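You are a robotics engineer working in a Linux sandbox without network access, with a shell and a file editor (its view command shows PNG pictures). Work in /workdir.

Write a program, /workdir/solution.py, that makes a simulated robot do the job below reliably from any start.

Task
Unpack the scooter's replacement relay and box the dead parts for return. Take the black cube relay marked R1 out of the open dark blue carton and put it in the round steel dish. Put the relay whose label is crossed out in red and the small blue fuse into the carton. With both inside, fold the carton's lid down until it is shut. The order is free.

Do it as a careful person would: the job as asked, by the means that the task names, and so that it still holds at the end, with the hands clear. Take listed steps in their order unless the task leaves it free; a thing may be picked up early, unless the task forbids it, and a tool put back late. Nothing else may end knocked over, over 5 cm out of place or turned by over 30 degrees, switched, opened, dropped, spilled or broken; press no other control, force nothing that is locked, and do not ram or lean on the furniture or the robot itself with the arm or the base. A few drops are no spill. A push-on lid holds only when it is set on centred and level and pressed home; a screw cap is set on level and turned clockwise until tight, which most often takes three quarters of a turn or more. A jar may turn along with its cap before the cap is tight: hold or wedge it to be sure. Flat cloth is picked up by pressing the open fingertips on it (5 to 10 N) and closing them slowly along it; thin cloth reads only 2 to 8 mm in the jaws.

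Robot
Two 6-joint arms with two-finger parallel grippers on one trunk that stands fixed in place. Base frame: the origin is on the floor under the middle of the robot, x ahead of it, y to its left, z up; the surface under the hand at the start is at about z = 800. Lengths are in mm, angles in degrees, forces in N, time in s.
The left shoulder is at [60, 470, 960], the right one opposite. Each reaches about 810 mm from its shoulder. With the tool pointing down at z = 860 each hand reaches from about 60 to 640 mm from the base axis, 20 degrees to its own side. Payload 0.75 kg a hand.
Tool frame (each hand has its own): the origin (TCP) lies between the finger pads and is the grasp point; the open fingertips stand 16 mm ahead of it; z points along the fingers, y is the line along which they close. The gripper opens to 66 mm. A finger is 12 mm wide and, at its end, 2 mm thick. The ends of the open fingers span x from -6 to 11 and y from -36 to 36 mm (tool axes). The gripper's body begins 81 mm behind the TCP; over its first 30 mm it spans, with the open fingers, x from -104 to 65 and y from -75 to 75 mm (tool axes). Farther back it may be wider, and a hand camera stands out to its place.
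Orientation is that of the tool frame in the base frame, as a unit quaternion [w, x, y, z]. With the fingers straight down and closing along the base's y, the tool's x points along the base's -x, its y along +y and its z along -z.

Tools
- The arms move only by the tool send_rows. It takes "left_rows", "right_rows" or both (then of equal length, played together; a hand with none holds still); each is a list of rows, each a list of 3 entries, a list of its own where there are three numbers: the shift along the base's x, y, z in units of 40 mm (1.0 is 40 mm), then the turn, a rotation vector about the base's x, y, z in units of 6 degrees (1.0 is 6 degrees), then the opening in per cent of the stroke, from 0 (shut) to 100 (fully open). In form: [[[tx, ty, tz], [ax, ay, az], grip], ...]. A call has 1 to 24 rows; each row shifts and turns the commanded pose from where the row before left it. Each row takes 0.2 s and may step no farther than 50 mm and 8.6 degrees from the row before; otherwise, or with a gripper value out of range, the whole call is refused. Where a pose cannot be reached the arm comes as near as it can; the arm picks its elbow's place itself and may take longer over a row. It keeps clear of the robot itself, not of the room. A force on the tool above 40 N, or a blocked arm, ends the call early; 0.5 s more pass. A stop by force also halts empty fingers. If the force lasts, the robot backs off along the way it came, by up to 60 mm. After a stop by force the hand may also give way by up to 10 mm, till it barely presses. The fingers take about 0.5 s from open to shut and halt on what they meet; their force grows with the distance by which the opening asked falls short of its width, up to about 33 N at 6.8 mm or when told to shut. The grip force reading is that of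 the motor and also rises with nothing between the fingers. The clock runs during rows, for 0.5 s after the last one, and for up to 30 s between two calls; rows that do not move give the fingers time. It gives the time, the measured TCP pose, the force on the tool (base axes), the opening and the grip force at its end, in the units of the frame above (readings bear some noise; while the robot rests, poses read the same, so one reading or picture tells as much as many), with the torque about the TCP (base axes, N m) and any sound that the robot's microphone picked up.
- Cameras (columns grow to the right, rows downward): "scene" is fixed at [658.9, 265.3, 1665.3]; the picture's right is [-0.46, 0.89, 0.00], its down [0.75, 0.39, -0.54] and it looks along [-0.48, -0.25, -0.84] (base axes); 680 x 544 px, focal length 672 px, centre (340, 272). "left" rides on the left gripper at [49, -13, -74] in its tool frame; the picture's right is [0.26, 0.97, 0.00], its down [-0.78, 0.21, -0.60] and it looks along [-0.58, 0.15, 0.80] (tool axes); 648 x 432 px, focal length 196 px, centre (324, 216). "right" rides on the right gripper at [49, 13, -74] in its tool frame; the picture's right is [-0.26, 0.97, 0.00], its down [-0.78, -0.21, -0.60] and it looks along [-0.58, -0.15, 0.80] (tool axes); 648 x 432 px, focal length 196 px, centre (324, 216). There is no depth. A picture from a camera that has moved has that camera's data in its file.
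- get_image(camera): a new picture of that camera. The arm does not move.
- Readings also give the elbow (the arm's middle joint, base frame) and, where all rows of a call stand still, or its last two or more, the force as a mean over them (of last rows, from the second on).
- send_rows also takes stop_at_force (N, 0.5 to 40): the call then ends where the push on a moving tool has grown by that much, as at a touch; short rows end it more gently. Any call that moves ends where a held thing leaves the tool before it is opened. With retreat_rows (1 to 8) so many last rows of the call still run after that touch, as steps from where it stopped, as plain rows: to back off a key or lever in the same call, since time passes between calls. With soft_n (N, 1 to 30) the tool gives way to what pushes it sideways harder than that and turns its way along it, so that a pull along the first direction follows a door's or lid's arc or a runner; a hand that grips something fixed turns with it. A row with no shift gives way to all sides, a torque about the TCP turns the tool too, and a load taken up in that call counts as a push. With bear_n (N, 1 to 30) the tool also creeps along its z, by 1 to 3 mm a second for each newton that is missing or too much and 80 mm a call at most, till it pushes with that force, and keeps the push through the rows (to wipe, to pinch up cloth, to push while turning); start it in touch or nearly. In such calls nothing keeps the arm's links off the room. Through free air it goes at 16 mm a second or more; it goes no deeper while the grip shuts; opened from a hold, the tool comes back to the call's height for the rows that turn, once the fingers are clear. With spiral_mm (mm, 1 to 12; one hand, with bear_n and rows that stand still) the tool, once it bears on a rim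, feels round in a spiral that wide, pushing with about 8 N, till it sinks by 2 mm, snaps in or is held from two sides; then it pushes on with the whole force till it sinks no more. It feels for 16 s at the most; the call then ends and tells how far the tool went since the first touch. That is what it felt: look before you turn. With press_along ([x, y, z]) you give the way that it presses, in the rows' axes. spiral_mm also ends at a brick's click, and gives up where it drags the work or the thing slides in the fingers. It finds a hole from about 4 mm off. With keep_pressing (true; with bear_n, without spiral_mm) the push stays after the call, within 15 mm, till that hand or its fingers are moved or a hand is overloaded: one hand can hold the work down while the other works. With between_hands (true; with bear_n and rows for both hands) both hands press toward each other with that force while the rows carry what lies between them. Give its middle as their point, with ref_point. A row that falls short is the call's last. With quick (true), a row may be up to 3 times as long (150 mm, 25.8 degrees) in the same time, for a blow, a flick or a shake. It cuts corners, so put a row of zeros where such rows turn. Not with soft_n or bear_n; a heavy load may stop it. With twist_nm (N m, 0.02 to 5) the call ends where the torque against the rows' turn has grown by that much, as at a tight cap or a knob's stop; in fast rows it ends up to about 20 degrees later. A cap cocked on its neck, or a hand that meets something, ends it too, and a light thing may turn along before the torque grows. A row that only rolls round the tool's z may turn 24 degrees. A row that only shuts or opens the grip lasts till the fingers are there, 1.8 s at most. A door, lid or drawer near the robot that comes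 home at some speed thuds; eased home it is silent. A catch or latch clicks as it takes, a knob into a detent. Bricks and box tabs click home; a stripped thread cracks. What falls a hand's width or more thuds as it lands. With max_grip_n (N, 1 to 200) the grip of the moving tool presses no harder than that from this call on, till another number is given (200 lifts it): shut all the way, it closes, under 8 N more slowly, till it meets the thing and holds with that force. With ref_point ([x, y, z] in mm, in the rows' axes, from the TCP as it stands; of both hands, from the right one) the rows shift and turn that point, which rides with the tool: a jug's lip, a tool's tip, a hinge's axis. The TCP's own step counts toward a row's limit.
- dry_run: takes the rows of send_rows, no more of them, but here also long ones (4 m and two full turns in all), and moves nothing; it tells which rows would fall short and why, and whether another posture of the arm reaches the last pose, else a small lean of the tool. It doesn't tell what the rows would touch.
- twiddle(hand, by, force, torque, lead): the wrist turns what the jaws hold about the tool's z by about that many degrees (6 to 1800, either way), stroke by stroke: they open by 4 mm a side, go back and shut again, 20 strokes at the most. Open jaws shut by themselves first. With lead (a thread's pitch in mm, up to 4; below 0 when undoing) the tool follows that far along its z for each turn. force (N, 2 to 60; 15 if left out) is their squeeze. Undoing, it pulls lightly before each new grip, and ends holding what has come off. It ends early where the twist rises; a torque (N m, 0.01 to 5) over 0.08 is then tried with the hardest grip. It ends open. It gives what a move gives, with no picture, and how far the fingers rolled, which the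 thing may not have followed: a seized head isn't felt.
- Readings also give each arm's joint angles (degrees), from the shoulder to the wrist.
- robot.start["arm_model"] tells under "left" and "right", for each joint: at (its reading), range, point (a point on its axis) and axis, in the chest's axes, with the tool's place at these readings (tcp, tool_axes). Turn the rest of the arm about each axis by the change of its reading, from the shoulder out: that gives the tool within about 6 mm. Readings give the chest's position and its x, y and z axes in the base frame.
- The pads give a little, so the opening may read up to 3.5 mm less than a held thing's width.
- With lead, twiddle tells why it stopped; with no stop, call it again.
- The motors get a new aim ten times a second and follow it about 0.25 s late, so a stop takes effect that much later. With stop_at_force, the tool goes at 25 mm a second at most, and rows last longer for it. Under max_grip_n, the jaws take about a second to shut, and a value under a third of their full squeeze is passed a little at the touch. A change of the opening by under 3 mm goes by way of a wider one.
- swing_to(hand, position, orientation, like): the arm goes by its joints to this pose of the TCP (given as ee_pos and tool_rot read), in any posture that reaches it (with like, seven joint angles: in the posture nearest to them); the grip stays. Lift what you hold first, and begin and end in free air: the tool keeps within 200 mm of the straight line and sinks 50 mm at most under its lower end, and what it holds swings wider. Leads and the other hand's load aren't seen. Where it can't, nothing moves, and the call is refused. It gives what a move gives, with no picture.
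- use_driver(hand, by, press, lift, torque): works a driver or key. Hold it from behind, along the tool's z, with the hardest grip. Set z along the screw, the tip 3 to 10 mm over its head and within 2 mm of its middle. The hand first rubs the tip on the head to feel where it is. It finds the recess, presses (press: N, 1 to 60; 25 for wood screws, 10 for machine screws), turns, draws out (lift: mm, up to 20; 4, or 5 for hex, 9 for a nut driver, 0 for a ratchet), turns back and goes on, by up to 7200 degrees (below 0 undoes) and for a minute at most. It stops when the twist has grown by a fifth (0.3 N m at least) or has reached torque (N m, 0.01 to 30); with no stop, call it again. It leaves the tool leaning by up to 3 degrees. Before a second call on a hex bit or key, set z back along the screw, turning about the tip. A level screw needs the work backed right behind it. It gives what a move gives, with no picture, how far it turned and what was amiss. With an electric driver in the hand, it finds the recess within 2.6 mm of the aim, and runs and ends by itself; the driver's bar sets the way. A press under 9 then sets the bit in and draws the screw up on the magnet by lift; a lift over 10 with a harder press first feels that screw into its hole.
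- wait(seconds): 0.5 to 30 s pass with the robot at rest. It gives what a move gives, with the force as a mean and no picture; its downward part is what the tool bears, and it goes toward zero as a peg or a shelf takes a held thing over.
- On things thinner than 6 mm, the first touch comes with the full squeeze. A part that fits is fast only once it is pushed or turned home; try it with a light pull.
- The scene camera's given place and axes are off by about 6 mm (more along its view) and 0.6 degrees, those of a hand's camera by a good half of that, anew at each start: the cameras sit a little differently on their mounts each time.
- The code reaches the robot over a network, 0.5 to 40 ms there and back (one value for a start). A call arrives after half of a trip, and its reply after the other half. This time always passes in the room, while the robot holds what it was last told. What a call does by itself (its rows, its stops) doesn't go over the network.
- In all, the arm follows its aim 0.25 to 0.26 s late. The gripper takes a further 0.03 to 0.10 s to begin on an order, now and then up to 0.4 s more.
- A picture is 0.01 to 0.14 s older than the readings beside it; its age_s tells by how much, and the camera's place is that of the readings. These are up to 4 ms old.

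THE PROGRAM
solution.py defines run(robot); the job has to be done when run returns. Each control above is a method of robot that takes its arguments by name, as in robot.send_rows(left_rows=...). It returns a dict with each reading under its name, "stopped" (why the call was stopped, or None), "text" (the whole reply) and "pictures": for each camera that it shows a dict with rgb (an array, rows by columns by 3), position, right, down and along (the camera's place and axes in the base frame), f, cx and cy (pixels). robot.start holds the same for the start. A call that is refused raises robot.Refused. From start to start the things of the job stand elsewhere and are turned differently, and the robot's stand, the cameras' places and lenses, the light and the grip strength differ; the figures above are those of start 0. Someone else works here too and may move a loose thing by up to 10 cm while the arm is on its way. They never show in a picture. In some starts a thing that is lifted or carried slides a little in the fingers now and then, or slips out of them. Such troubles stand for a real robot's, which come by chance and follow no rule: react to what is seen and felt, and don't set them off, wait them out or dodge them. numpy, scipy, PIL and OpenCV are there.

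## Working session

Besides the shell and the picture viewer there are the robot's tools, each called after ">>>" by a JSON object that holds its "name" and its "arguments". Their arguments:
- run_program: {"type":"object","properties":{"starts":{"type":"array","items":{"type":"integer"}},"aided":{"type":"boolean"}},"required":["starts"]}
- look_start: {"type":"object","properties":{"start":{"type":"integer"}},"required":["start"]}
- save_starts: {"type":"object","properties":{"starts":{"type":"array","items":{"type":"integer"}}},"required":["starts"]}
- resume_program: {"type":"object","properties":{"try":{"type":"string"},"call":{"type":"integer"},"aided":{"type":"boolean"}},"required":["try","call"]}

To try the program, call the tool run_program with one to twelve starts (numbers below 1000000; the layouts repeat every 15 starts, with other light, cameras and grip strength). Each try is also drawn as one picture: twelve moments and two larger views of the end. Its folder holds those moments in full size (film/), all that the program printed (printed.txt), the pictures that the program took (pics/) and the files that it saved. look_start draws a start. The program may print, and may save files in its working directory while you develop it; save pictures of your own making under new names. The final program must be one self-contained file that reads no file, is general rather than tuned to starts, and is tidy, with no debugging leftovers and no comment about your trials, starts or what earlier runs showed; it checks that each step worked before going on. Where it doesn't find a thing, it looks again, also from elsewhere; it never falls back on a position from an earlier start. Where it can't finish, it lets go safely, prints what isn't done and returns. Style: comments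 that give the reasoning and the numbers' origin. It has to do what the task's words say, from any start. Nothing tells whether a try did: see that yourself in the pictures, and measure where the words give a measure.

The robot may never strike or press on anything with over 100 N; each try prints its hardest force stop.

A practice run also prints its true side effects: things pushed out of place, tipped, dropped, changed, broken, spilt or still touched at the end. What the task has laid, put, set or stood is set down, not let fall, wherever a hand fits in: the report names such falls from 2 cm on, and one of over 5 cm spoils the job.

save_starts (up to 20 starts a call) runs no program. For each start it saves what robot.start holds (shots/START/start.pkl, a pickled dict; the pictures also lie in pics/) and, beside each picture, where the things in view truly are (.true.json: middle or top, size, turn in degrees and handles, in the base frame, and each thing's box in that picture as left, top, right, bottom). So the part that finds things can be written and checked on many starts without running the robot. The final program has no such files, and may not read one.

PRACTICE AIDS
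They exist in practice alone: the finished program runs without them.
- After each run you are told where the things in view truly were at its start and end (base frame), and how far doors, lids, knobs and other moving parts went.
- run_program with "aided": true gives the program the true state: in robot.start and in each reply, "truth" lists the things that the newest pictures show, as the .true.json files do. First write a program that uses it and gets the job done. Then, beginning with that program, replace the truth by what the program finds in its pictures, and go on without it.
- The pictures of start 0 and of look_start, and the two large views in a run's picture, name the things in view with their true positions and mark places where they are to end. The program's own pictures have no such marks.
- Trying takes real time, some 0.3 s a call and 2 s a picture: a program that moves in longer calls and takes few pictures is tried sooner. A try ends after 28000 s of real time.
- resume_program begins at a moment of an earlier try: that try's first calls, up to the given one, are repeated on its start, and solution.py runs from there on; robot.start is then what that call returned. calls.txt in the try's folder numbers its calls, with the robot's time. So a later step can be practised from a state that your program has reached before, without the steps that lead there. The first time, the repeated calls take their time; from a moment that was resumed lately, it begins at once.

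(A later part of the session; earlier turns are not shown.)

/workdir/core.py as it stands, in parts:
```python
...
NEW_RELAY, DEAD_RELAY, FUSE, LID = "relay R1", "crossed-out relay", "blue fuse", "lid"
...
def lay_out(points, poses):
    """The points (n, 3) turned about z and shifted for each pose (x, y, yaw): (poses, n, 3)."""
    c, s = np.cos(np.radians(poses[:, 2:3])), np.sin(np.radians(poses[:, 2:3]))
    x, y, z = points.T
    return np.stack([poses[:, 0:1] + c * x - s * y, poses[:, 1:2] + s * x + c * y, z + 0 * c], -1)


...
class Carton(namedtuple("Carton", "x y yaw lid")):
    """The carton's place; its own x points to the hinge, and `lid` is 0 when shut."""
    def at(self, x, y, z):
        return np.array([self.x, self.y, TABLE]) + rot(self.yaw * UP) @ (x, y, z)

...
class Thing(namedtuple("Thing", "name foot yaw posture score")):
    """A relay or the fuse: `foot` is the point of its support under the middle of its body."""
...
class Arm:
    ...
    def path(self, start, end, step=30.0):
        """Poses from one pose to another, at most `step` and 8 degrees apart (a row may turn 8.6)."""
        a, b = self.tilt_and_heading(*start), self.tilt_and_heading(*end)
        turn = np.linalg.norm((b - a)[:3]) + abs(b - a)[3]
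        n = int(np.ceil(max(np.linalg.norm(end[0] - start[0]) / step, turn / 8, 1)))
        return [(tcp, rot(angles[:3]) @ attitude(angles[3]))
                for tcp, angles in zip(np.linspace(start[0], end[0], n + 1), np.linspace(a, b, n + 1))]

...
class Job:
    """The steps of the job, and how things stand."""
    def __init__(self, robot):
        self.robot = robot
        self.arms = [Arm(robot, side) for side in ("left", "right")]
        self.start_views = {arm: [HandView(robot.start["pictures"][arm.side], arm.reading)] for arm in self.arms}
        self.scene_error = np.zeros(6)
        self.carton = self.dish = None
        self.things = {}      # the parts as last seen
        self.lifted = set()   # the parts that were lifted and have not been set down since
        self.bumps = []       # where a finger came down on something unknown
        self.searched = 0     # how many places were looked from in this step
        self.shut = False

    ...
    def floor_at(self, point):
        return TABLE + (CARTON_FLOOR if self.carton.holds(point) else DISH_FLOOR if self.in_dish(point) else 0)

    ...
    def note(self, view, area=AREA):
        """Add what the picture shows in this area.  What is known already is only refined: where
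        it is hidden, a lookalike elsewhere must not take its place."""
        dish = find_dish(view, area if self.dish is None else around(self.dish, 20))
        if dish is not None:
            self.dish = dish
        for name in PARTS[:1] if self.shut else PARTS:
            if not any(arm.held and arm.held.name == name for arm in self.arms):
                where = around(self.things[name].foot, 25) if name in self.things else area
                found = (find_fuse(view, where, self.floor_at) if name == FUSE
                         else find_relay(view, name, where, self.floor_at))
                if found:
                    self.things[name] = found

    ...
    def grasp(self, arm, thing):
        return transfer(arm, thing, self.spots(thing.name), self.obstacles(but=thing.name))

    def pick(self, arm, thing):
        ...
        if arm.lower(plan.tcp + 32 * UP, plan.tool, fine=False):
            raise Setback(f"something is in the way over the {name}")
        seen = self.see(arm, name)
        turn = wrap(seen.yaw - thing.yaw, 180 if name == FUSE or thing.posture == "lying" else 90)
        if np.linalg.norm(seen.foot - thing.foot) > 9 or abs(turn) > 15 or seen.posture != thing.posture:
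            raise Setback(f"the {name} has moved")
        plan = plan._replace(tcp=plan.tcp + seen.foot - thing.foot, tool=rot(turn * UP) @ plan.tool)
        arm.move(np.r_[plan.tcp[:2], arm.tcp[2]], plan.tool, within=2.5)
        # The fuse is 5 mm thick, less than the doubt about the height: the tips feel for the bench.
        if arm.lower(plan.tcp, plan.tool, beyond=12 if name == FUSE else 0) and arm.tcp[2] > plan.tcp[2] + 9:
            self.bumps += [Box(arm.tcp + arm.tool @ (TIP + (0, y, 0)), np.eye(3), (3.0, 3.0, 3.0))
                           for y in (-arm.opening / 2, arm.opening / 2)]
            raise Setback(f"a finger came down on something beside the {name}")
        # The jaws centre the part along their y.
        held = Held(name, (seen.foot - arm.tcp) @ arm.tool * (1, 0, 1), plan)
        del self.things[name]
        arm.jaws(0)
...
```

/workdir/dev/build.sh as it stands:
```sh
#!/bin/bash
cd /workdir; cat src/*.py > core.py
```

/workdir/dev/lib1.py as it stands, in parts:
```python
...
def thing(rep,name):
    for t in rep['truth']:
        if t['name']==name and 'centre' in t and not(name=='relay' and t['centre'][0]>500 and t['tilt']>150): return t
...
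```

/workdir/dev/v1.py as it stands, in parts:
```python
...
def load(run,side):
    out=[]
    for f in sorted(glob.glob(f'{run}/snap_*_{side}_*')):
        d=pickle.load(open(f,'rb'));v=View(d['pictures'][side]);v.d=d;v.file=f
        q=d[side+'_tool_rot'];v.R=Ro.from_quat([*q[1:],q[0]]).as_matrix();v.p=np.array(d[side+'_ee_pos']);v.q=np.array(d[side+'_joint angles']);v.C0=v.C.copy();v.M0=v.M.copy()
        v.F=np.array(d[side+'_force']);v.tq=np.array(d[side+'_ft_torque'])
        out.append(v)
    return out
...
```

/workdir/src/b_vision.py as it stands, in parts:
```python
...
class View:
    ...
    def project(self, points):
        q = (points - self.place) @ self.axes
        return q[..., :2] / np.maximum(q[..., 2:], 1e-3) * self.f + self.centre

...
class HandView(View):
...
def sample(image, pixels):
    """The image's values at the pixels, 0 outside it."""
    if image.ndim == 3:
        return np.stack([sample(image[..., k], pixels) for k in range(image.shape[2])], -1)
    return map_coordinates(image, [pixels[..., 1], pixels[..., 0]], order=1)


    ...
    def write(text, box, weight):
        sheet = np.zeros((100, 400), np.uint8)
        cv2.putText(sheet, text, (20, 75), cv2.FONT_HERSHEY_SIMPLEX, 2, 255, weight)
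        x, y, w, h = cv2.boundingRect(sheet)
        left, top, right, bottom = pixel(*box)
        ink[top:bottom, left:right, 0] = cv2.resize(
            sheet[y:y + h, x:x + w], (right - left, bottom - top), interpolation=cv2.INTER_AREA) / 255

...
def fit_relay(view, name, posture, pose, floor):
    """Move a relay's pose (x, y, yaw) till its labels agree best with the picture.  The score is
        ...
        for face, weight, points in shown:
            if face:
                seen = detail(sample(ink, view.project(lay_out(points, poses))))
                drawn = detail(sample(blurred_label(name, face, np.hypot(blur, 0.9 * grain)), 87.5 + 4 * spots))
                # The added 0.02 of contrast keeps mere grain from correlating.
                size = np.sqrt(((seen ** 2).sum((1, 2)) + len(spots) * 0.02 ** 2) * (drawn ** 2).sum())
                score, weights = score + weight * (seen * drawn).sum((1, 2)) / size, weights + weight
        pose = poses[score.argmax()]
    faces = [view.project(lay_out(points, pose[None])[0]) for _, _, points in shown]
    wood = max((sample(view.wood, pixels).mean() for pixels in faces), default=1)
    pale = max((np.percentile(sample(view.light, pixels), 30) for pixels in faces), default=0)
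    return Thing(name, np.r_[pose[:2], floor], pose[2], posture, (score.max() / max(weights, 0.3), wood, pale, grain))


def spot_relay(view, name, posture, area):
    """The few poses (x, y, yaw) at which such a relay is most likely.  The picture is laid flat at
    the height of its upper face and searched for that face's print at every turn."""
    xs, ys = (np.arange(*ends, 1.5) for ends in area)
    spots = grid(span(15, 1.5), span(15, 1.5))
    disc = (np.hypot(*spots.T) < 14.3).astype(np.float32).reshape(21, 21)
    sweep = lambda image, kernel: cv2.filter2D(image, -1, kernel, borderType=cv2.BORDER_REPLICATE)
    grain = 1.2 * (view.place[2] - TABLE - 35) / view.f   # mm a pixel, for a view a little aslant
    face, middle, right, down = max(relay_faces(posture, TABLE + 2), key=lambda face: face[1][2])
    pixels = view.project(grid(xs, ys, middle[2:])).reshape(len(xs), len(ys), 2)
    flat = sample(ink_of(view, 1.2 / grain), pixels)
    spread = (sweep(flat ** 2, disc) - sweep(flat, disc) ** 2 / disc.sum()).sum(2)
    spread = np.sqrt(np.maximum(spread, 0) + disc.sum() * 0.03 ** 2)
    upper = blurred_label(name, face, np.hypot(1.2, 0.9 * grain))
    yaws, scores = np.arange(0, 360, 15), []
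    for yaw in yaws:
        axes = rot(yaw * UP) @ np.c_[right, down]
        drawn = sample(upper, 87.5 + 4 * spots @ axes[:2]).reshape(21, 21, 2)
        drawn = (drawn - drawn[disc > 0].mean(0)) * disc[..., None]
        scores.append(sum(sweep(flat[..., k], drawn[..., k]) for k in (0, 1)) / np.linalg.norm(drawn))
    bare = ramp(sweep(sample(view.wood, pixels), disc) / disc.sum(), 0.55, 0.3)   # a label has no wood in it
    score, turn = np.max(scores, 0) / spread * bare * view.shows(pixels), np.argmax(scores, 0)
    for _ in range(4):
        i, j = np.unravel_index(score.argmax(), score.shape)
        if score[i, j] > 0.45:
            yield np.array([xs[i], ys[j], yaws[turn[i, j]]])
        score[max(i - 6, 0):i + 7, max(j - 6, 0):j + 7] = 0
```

View /workdir/dev/m1.png

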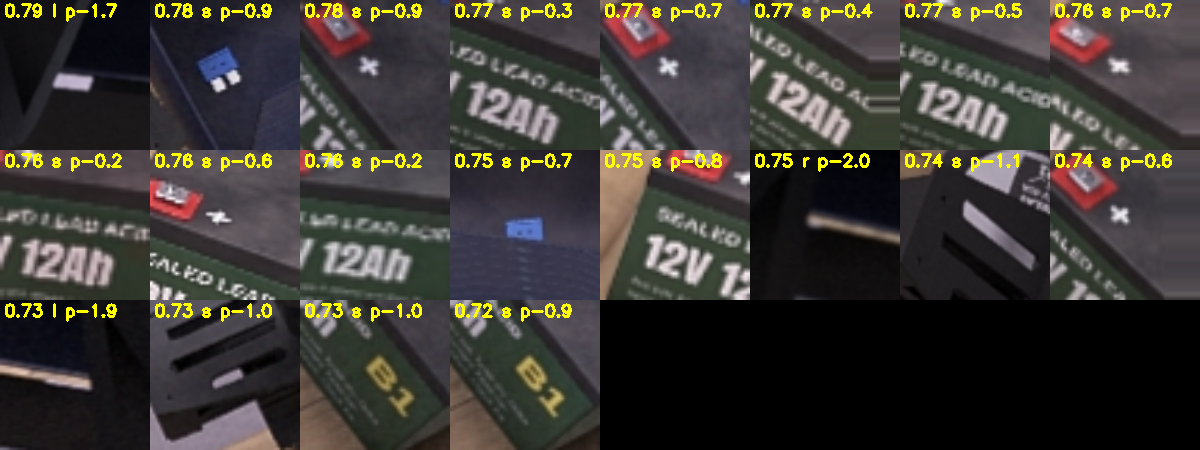

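```bash
cd /workdir && python3 - <<'EOF'
import pickle
R=pickle.load(open('dev/rel.pkl','rb'))
print(sorted([(round(r['s'],2),r['id'],r['what'],r['cam']) for r in R if r['post']=='upright' and not r['ok'] and 'held' not in r['what'] and r['what'] not in('R3up','R1up')])[-12:])
p='src/b_vision.py';s=open(p).read()
a=s.index("    faces = [view.project(lay_out(points, pose[None])[0]) for _, _, points in shown]");b=s.index("def spot_relay")
s=s[:a]+'''    faces = [view.project(lay_out(points, pose[None])[0]) for _, _, points in shown]
    # The two labels are much alike but for the cross: the red ink comes to over 0.25 of the white
    # where there is one, and to under 0.1 elsewhere.  Blurred, the cross may look like wood.
    white, red = np.percentile(sample(ink, np.concatenate(faces)), 96, axis=0)
    wood = max(sample(view.wood, pixels).mean() for pixels in faces)
    right_kind = (red > 0.17 * white) == (name == DEAD_RELAY)
    solid = posture == "upright" or wood < (0.7 if name == DEAD_RELAY else 0.2)
    return Thing(name, np.r_[pose[:2], floor], pose[2], posture, score.max() / max(weights, 0.3) * right_kind * solid)


'''+s[b:]
s+='''

def find_relay(view, name, area, floor_at, may_lie):
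    """The relay with this one's label, or None.  The side of an upright relay may pass for the upper
    face of one that lies, so upright comes first; other print on the bench scores up to 0.79."""
    for posture, least in (("upright", 0.74), ("lying", 0.81))[:1 + may_lie]:
        found = [fit_relay(view, name, posture, pose, floor_at(pose)) for pose in spot_relay(view, name, posture, area)]
        best = max(found, key=lambda thing: thing.score, default=None)
        if best and best.score > least:
            return best
    return None
'''
open(p,'w').write(s)
p='src/e_job.py';s=open(p).read()
s=s.replace("else find_relay(view, name, where, self.floor_at))","else find_relay(view, name, where, self.floor_at, may_lie=name in self.touched))")
s=s.replace('''        self.lifted = set()   #''','''        self.touched = set()  # the parts that a hand has been at: they may have tipped over
        self.lifted = set()   #''')
s=s.replace('''        # The fuse is 5 mm thick, less''','''        self.touched.add(name)
        # The fuse is 5 mm thick, less''')
open(p,'w').write(s)
EOF
bash dev/build.sh; cat > dev/t_near.py <<'EOF'
import sys,time;sys.path.insert(0,'/workdir');sys.path.insert(0,'/workdir/dev')
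from core import *
import pickle,types
from multiprocessing import Pool
d=pickle.load(open(f'/workdir/shots/0/start.pkl','rb'))
def one(a):
    name,post,side,dist=a;rng=np.random.default_rng(1);j=Job(types.SimpleNamespace(start=d));ok=0
    for k in range(10):
        j.carton=Carton(rng.choice([340,390]),rng.choice([0,50]),0,95);j.dish=j.carton.at(0,240,0);sg=1 if name==NEW_RELAY else -1
        u=rng.uniform(-45,45)
        p={'out':(u,sg*(95+dist)),'in':(u,sg*(92-dist)),'front':(-72+dist,u),'back':(72-dist,u)}[side]
        foot=j.carton.at(*p,0 if side=='out' else 4);th=Thing(name,foot,rng.uniform(0,360),post,1)
        ok+=any(j.grasp(arm,th) for arm in j.arms)
    return ok
if __name__=='__main__':
  with Pool(2) as P:
    for name,post,sides in ((NEW_RELAY,'lying',('out','in','front','back')),(NEW_RELAY,'upright',('out','in')),(FUSE,'flat',('out',))):
        for side in sides: print(name,post,side,P.map(one,[(name,post,side,x) for x in (16,22,30,40,50,60)]),flush=True)
EOF
time OMP_NUM_THREADS=1 python3 dev/t_near.py
```

```text
[(np.float64(0.64), 'R1', 'R1lie', 'left'), (np.float64(0.64), 'R1', 'none', 'scene'), (np.float64(0.65), 'R1', 'R1lie', 'left'), (np.float64(0.65), 'R1', 'none', 'scene'), (np.float64(0.65), 'R1', 'none', 'scene'), (np.float64(0.65), 'R1', 'none', 'scene'), (np.float64(0.65), 'R1', 'none', 'scene'), (np.float64(0.66), 'R1', 'R1lie', 'left'), (np.float64(0.66), 'R1', 'R1lie', 'left'), (np.float64(0.66), 'R1', 'none', 'left'), (np.float64(0.67), 'R1', 'R1lie', 'left'), (np.float64(0.67), 'R1', 'R1lie', 'left')]
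relay R1 lying out [1, 2, 2, 3, 5, 9]
relay R1 lying in [1, 0, 0, 0, 4, 7]
relay R1 lying front [3, 3, 4, 5, 6, 10]
relay R1 lying back [0, 0, 0, 4, 7, 8]
relay R1 upright out [4, 7, 9, 10, 10, 10]
relay R1 upright in [2, 2, 2, 3, 9, 9]
blue fuse flat out [4, 7, 8, 9, 10, 10]
real	0m49.103s
user	1m23.816s
sys	0m0.551s
```

```bash
cd /workdir && ls -la . dev src && wc -l src/*.py && cat src/a_head.py
```

```text
.:
total 108
drwxr-xr-x  9 agent agent  4096 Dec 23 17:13 .
drwxr-xr-x 22 root  root   4096 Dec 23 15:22 ..
drwxr-xr-x  2 agent agent  4096 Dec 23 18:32 __pycache__
-rw-r--r--  1 agent agent 66107 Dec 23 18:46 core.py
drwxr-xr-x  4 agent agent  4096 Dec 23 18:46 dev
drwxr-xr-x  2 agent agent  4096 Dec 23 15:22 pics
drwxr-xr-x 45 agent agent  4096 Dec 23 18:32 runs
drwxr-xr-x 42 agent agent  4096 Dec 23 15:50 shots
-rw-r--r--  1 agent agent  1966 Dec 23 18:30 solution.py
drwxr-xr-x  2 agent agent  4096 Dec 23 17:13 src
drwxr-xr-x  3 agent agent  4096 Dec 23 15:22 start0

dev:
total 2520
drwxr-xr-x 4 agent agent    4096 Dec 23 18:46 .
drwxr-xr-x 9 agent agent    4096 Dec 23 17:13 ..
drwxr-xr-x 2 agent agent    4096 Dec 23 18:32 __pycache__
-rwxr-xr-x 1 agent agent      48 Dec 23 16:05 build.sh
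-rw-r--r-- 1 agent agent    1490 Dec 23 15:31 camerr.py
-rw-r--r-- 1 agent agent    1966 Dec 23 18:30 exp_drop.py
-rw-r--r-- 1 agent agent    1035 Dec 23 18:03 fz.py
-rw-r--r-- 1 agent agent    3706 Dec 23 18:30 harness.py
-rw-r--r-- 1 agent agent    1002 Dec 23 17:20 lg.py
-rw-r--r-- 1 agent agent    1891 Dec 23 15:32 lib0.py
-rw-r--r-- 1 agent agent    3353 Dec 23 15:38 lib1.py
-rw-r--r-- 1 agent agent  552397 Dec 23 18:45 m1.png
-rw-r--r-- 1 agent agent 1346779 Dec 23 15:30 m2.png
-rw-r--r-- 1 agent agent     714 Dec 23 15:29 mont.py
-rw-r--r-- 1 agent agent  348563 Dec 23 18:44 rel.pkl
-rw-r--r-- 1 agent agent  176350 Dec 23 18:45 rel3.pkl
-rw-r--r-- 1 agent agent    1271 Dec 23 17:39 snap.py
drwxr-xr-x 2 agent agent    4096 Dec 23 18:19 src_v1
-rw-r--r-- 1 agent agent      70 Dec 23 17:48 stub.py
-rw-r--r-- 1 agent agent     345 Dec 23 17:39 t1.py
-rw-r--r-- 1 agent agent     517 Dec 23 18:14 t_against.py
-rw-r--r-- 1 agent agent    1274 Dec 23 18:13 t_cal.py
-rw-r--r-- 1 agent agent    1362 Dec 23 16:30 t_crops.py
-rw-r--r-- 1 agent agent    1103 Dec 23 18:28 t_dish.py
-rw-r--r-- 1 agent agent     871 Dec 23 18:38 t_drop.py
-rw-r--r-- 1 agent agent    1602 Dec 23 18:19 t_lid.py
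-rw-r--r-- 1 agent agent    1073 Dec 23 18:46 t_near.py
-rw-r--r-- 1 agent agent    1621 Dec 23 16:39 t_plan.py
-rw-r--r-- 1 agent agent    2099 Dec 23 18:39 t_rel.py
-rw-r--r-- 1 agent agent    1018 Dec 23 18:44 t_rel2.py
-rw-r--r-- 1 agent agent    1491 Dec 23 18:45 t_rel3.py
-rw-r--r-- 1 agent agent     604 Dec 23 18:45 t_rel4.py
-rw-r--r-- 1 agent agent    1381 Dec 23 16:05 t_shots.py
-rw-r--r-- 1 agent agent    1030 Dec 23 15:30 tr.py
-rw-r--r-- 1 agent agent    1139 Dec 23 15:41 v0.py
-rw-r--r-- 1 agent agent    3875 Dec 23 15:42 v1.py
-rw-r--r-- 1 agent agent    2254 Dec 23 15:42 v2.py
-rw-r--r-- 1 agent agent    3340 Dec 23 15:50 v3.py
-rw-r--r-- 1 agent agent    1477 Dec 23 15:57 v4.py
-rw-r--r-- 1 agent agent    1066 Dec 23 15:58 v5.py

src:
total 80
drwxr-xr-x 2 agent agent  4096 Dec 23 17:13 .
drwxr-xr-x 9 agent agent  4096 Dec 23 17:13 ..
-rw-r--r-- 1 agent agent  6908 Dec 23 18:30 a_head.py
-rw-r--r-- 1 agent agent 24494 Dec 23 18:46 b_vision.py
-rw-r--r-- 1 agent agent  8956 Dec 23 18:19 c_arm.py
-rw-r--r-- 1 agent agent  6352 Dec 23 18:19 d_plan.py
-rw-r--r-- 1 agent agent 19397 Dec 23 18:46 e_job.py
  164 src/a_head.py
  451 src/b_vision.py
  177 src/c_arm.py
  120 src/d_plan.py
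  397 src/e_job.py
 1309 total
"""Unpack relay R1 into the steel dish, box the crossed-out relay and the fuse, shut the carton.

The arms' readings are several degrees off, so each arm first calibrates itself by looking at the
carton and at its own fingers.  Everything is then found in pictures, looked at again just before
the hand gets there, and set down by touch.  Lengths are in mm, angles in degrees, forces in N.
"""
import functools
import itertools
from collections import Counter, namedtuple

import cv2
import numpy as np
from scipy.ndimage import map_coordinates
from scipy.optimize import least_squares
from scipy.spatial.transform import Rotation

TABLE = 800.0                        # height of the bench top
AREA = ((200, 640), (-440, 480))     # the part of the bench that the hands can work on (x, y)

# Sizes of the things of the job.
CARTON_HALF = (75.0, 95.0, 36.5)     # 150 deep, 190 wide, 73 high; the hinge is on the far side
CARTON_WALL, CARTON_FLOOR, LID_HEIGHT, LID_LENGTH = 3.0, 4.0, 74.0, 150.0
LID_OPEN = 95.0                      # a first guess of the open lid's angle; it is then measured
DISH_RADIUS, DISH_HEIGHT, DISH_FLOOR = 51.0, 23.0, 3.0
RELAY_HALF = np.array([14.25, 15.25, 14.0])   # the black body ...
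RELAY_PINS = 11.0                             # ... and the pins that it stands on
FUSE_SIZE = (19.0, 12.0, 5.0)                 # the blue body, lying flat, without its blades

NEW_RELAY, DEAD_RELAY, FUSE, LID = "relay R1", "crossed-out relay", "blue fuse", "lid"
# The fuse goes in before the dead relay: the fingers have to reach the carton's floor with it,
# while the relay can be set down beside it from higher up.
PARTS = (NEW_RELAY, FUSE, DEAD_RELAY)
UP = np.array([0.0, 0.0, 1.0])

STROKE = 66.0
TIP = np.array([3.0, 0.0, 16.5])     # the middle between the fingers' ends, in the tool frame
OPENING = {NEW_RELAY: 46.0, DEAD_RELAY: 46.0, FUSE: 35.0}   # 8 mm to spare on each side
WIDTH = {NEW_RELAY: 28.5, DEAD_RELAY: 28.5, FUSE: 18.0}     # as the jaws read it; the pads give 1 mm
TRAVEL_HEIGHT = TABLE + 140          # a carried relay's pins then clear the carton's rim by 30 mm


# ---------------------------------------------------------------------------------- geometry

def rot(vector):
    """Rotation matrix of a rotation vector in degrees."""
    return cv2.Rodrigues(np.radians(np.asarray(vector, float)))[0]


def rotvec(matrix):
    return np.degrees(Rotation.from_matrix(matrix).as_rotvec())


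def unit(v):
    return v / np.maximum(np.linalg.norm(v, axis=-1, keepdims=True), 1e-9)


def wrap(angle, period=360.0):
    return (angle + period / 2) % period - period / 2


def ramp(value, zero, one):
    """A soft threshold: 0 at `zero`, 1 at `one`."""
    return np.clip((value - zero) / (one - zero), 0.0, 1.0)


def grid(*axes):
    """All combinations of the axes' values, one to a row."""
    return np.stack(np.meshgrid(*axes, indexing="ij"), -1).reshape(-1, len(axes)).astype(float)


def span(half, step):
    return np.arange(-half, half + step / 2, step)


def around(point, half):
    """A square on the bench round the point, as far as the hands can work there."""
    middle = np.clip(point[:2], *np.transpose(AREA))
    return [(max(low, c - half), min(high, c + half)) for (low, high), c in zip(AREA, middle)]


def lay_out(points, poses):
    """The points (n, 3) turned about z and shifted for each pose (x, y, yaw): (poses, n, 3)."""
    c, s = np.cos(np.radians(poses[:, 2:3])), np.sin(np.radians(poses[:, 2:3]))
    x, y, z = points.T
    return np.stack([poses[:, 0:1] + c * x - s * y, poses[:, 1:2] + s * x + c * y, z + 0 * c], -1)


@functools.lru_cache(None)
def box_edges(half, step):
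    """Points along the edges of a box round the origin, and the edges' directions there."""
    points, directions = [], []
    for k in range(3):
        n = int(2 * half[k] / step)
        for a, b in itertools.product((-1, 1), repeat=2):
            edge = np.c_[(np.arange(n) + 0.5) / max(n, 1) * 2 - 1, np.full(n, a), np.full(n, b)]
            points.append(np.roll(edge, k, axis=1) * half)
            directions.append(np.tile(np.eye(3)[k], (n, 1)))
    return np.concatenate(points), np.concatenate(directions)


class Box(namedtuple("Box", "middle axes half")):
    @classmethod
    def between(cls, low, high):
        low, high = np.array(low, float), np.array(high, float)
        return cls((low + high) / 2, np.eye(3), tuple((high - low) / 2))

    def distance(self, points):
        out = np.maximum(np.abs((points - self.middle) @ self.axes) - self.half, 0)
        return np.sqrt(out ** 2 @ np.ones(3))

    def hit_by(self, origin, rays):
        start, way = (origin - self.middle) @ self.axes, rays @ self.axes + 1e-12
        a, b = (-start - self.half) / way, (-start + self.half) / way
        return np.maximum(a, b).min(-1) > np.maximum(np.minimum(a, b).max(-1), 0)

    def edges(self, step):
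        points, directions = box_edges(self.half, step)
        return self.middle + points @ self.axes.T, directions @ self.axes.T


class Carton(namedtuple("Carton", "x y yaw lid")):
    """The carton's place; its own x points to the hinge, and `lid` is 0 when shut."""

    def at(self, x, y, z):
        return np.array([self.x, self.y, TABLE]) + rot(self.yaw * UP) @ (x, y, z)

    def local(self, point):
        return (np.asarray(point) - self.at(0, 0, 0)) @ rot(self.yaw * UP)

    def holds(self, point):
        return bool(np.all(np.abs(self.local(point)[:2]) < CARTON_HALF[:2]))

    def lid_box(self):
        axes = rot(self.yaw * UP) @ rot([0, self.lid, 0])
        hinge = self.at(CARTON_HALF[0], 0, LID_HEIGHT)
        return Box(hinge - axes[:, 0] * LID_LENGTH / 2, axes, (LID_LENGTH / 2, CARTON_HALF[1], 1.0))

    def outside(self):
        """The carton as a picture shows it: one block and the lid."""
        return [Box(self.at(0, 0, CARTON_HALF[2]), rot(self.yaw * UP), CARTON_HALF), self.lid_box()]

    def walls(self):
        (a, b, h), t, axes = CARTON_HALF, CARTON_WALL / 2, rot(self.yaw * UP)
        return ([Box(self.at(s * (a - t), 0, h), axes, (t, b, h)) for s in (-1, 1)]
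                + [Box(self.at(0, s * (b - t), h), axes, (a, t, h)) for s in (-1, 1)]
                + [self.lid_box()])

    def edges(self, step=6):
        return [np.concatenate(part) for part in zip(*(box.edges(step) for box in self.outside()))]


class Thing(namedtuple("Thing", "name foot yaw posture score")):
    """A relay or the fuse: `foot` is the point of its support under the middle of its body."""

    @property
    def height(self):
        return FUSE_SIZE[2] if self.name == FUSE else relay_height(self.posture)

    def box(self):
        # 22 mm covers the body and, on any side, most of the pins or blades.
        half = 17.0 if self.posture == "upright" else 10.0 if self.name == FUSE else 22.0
        return Box(self.foot + UP * self.height / 2, rot(self.yaw * UP), (half, half, self.height / 2))
```

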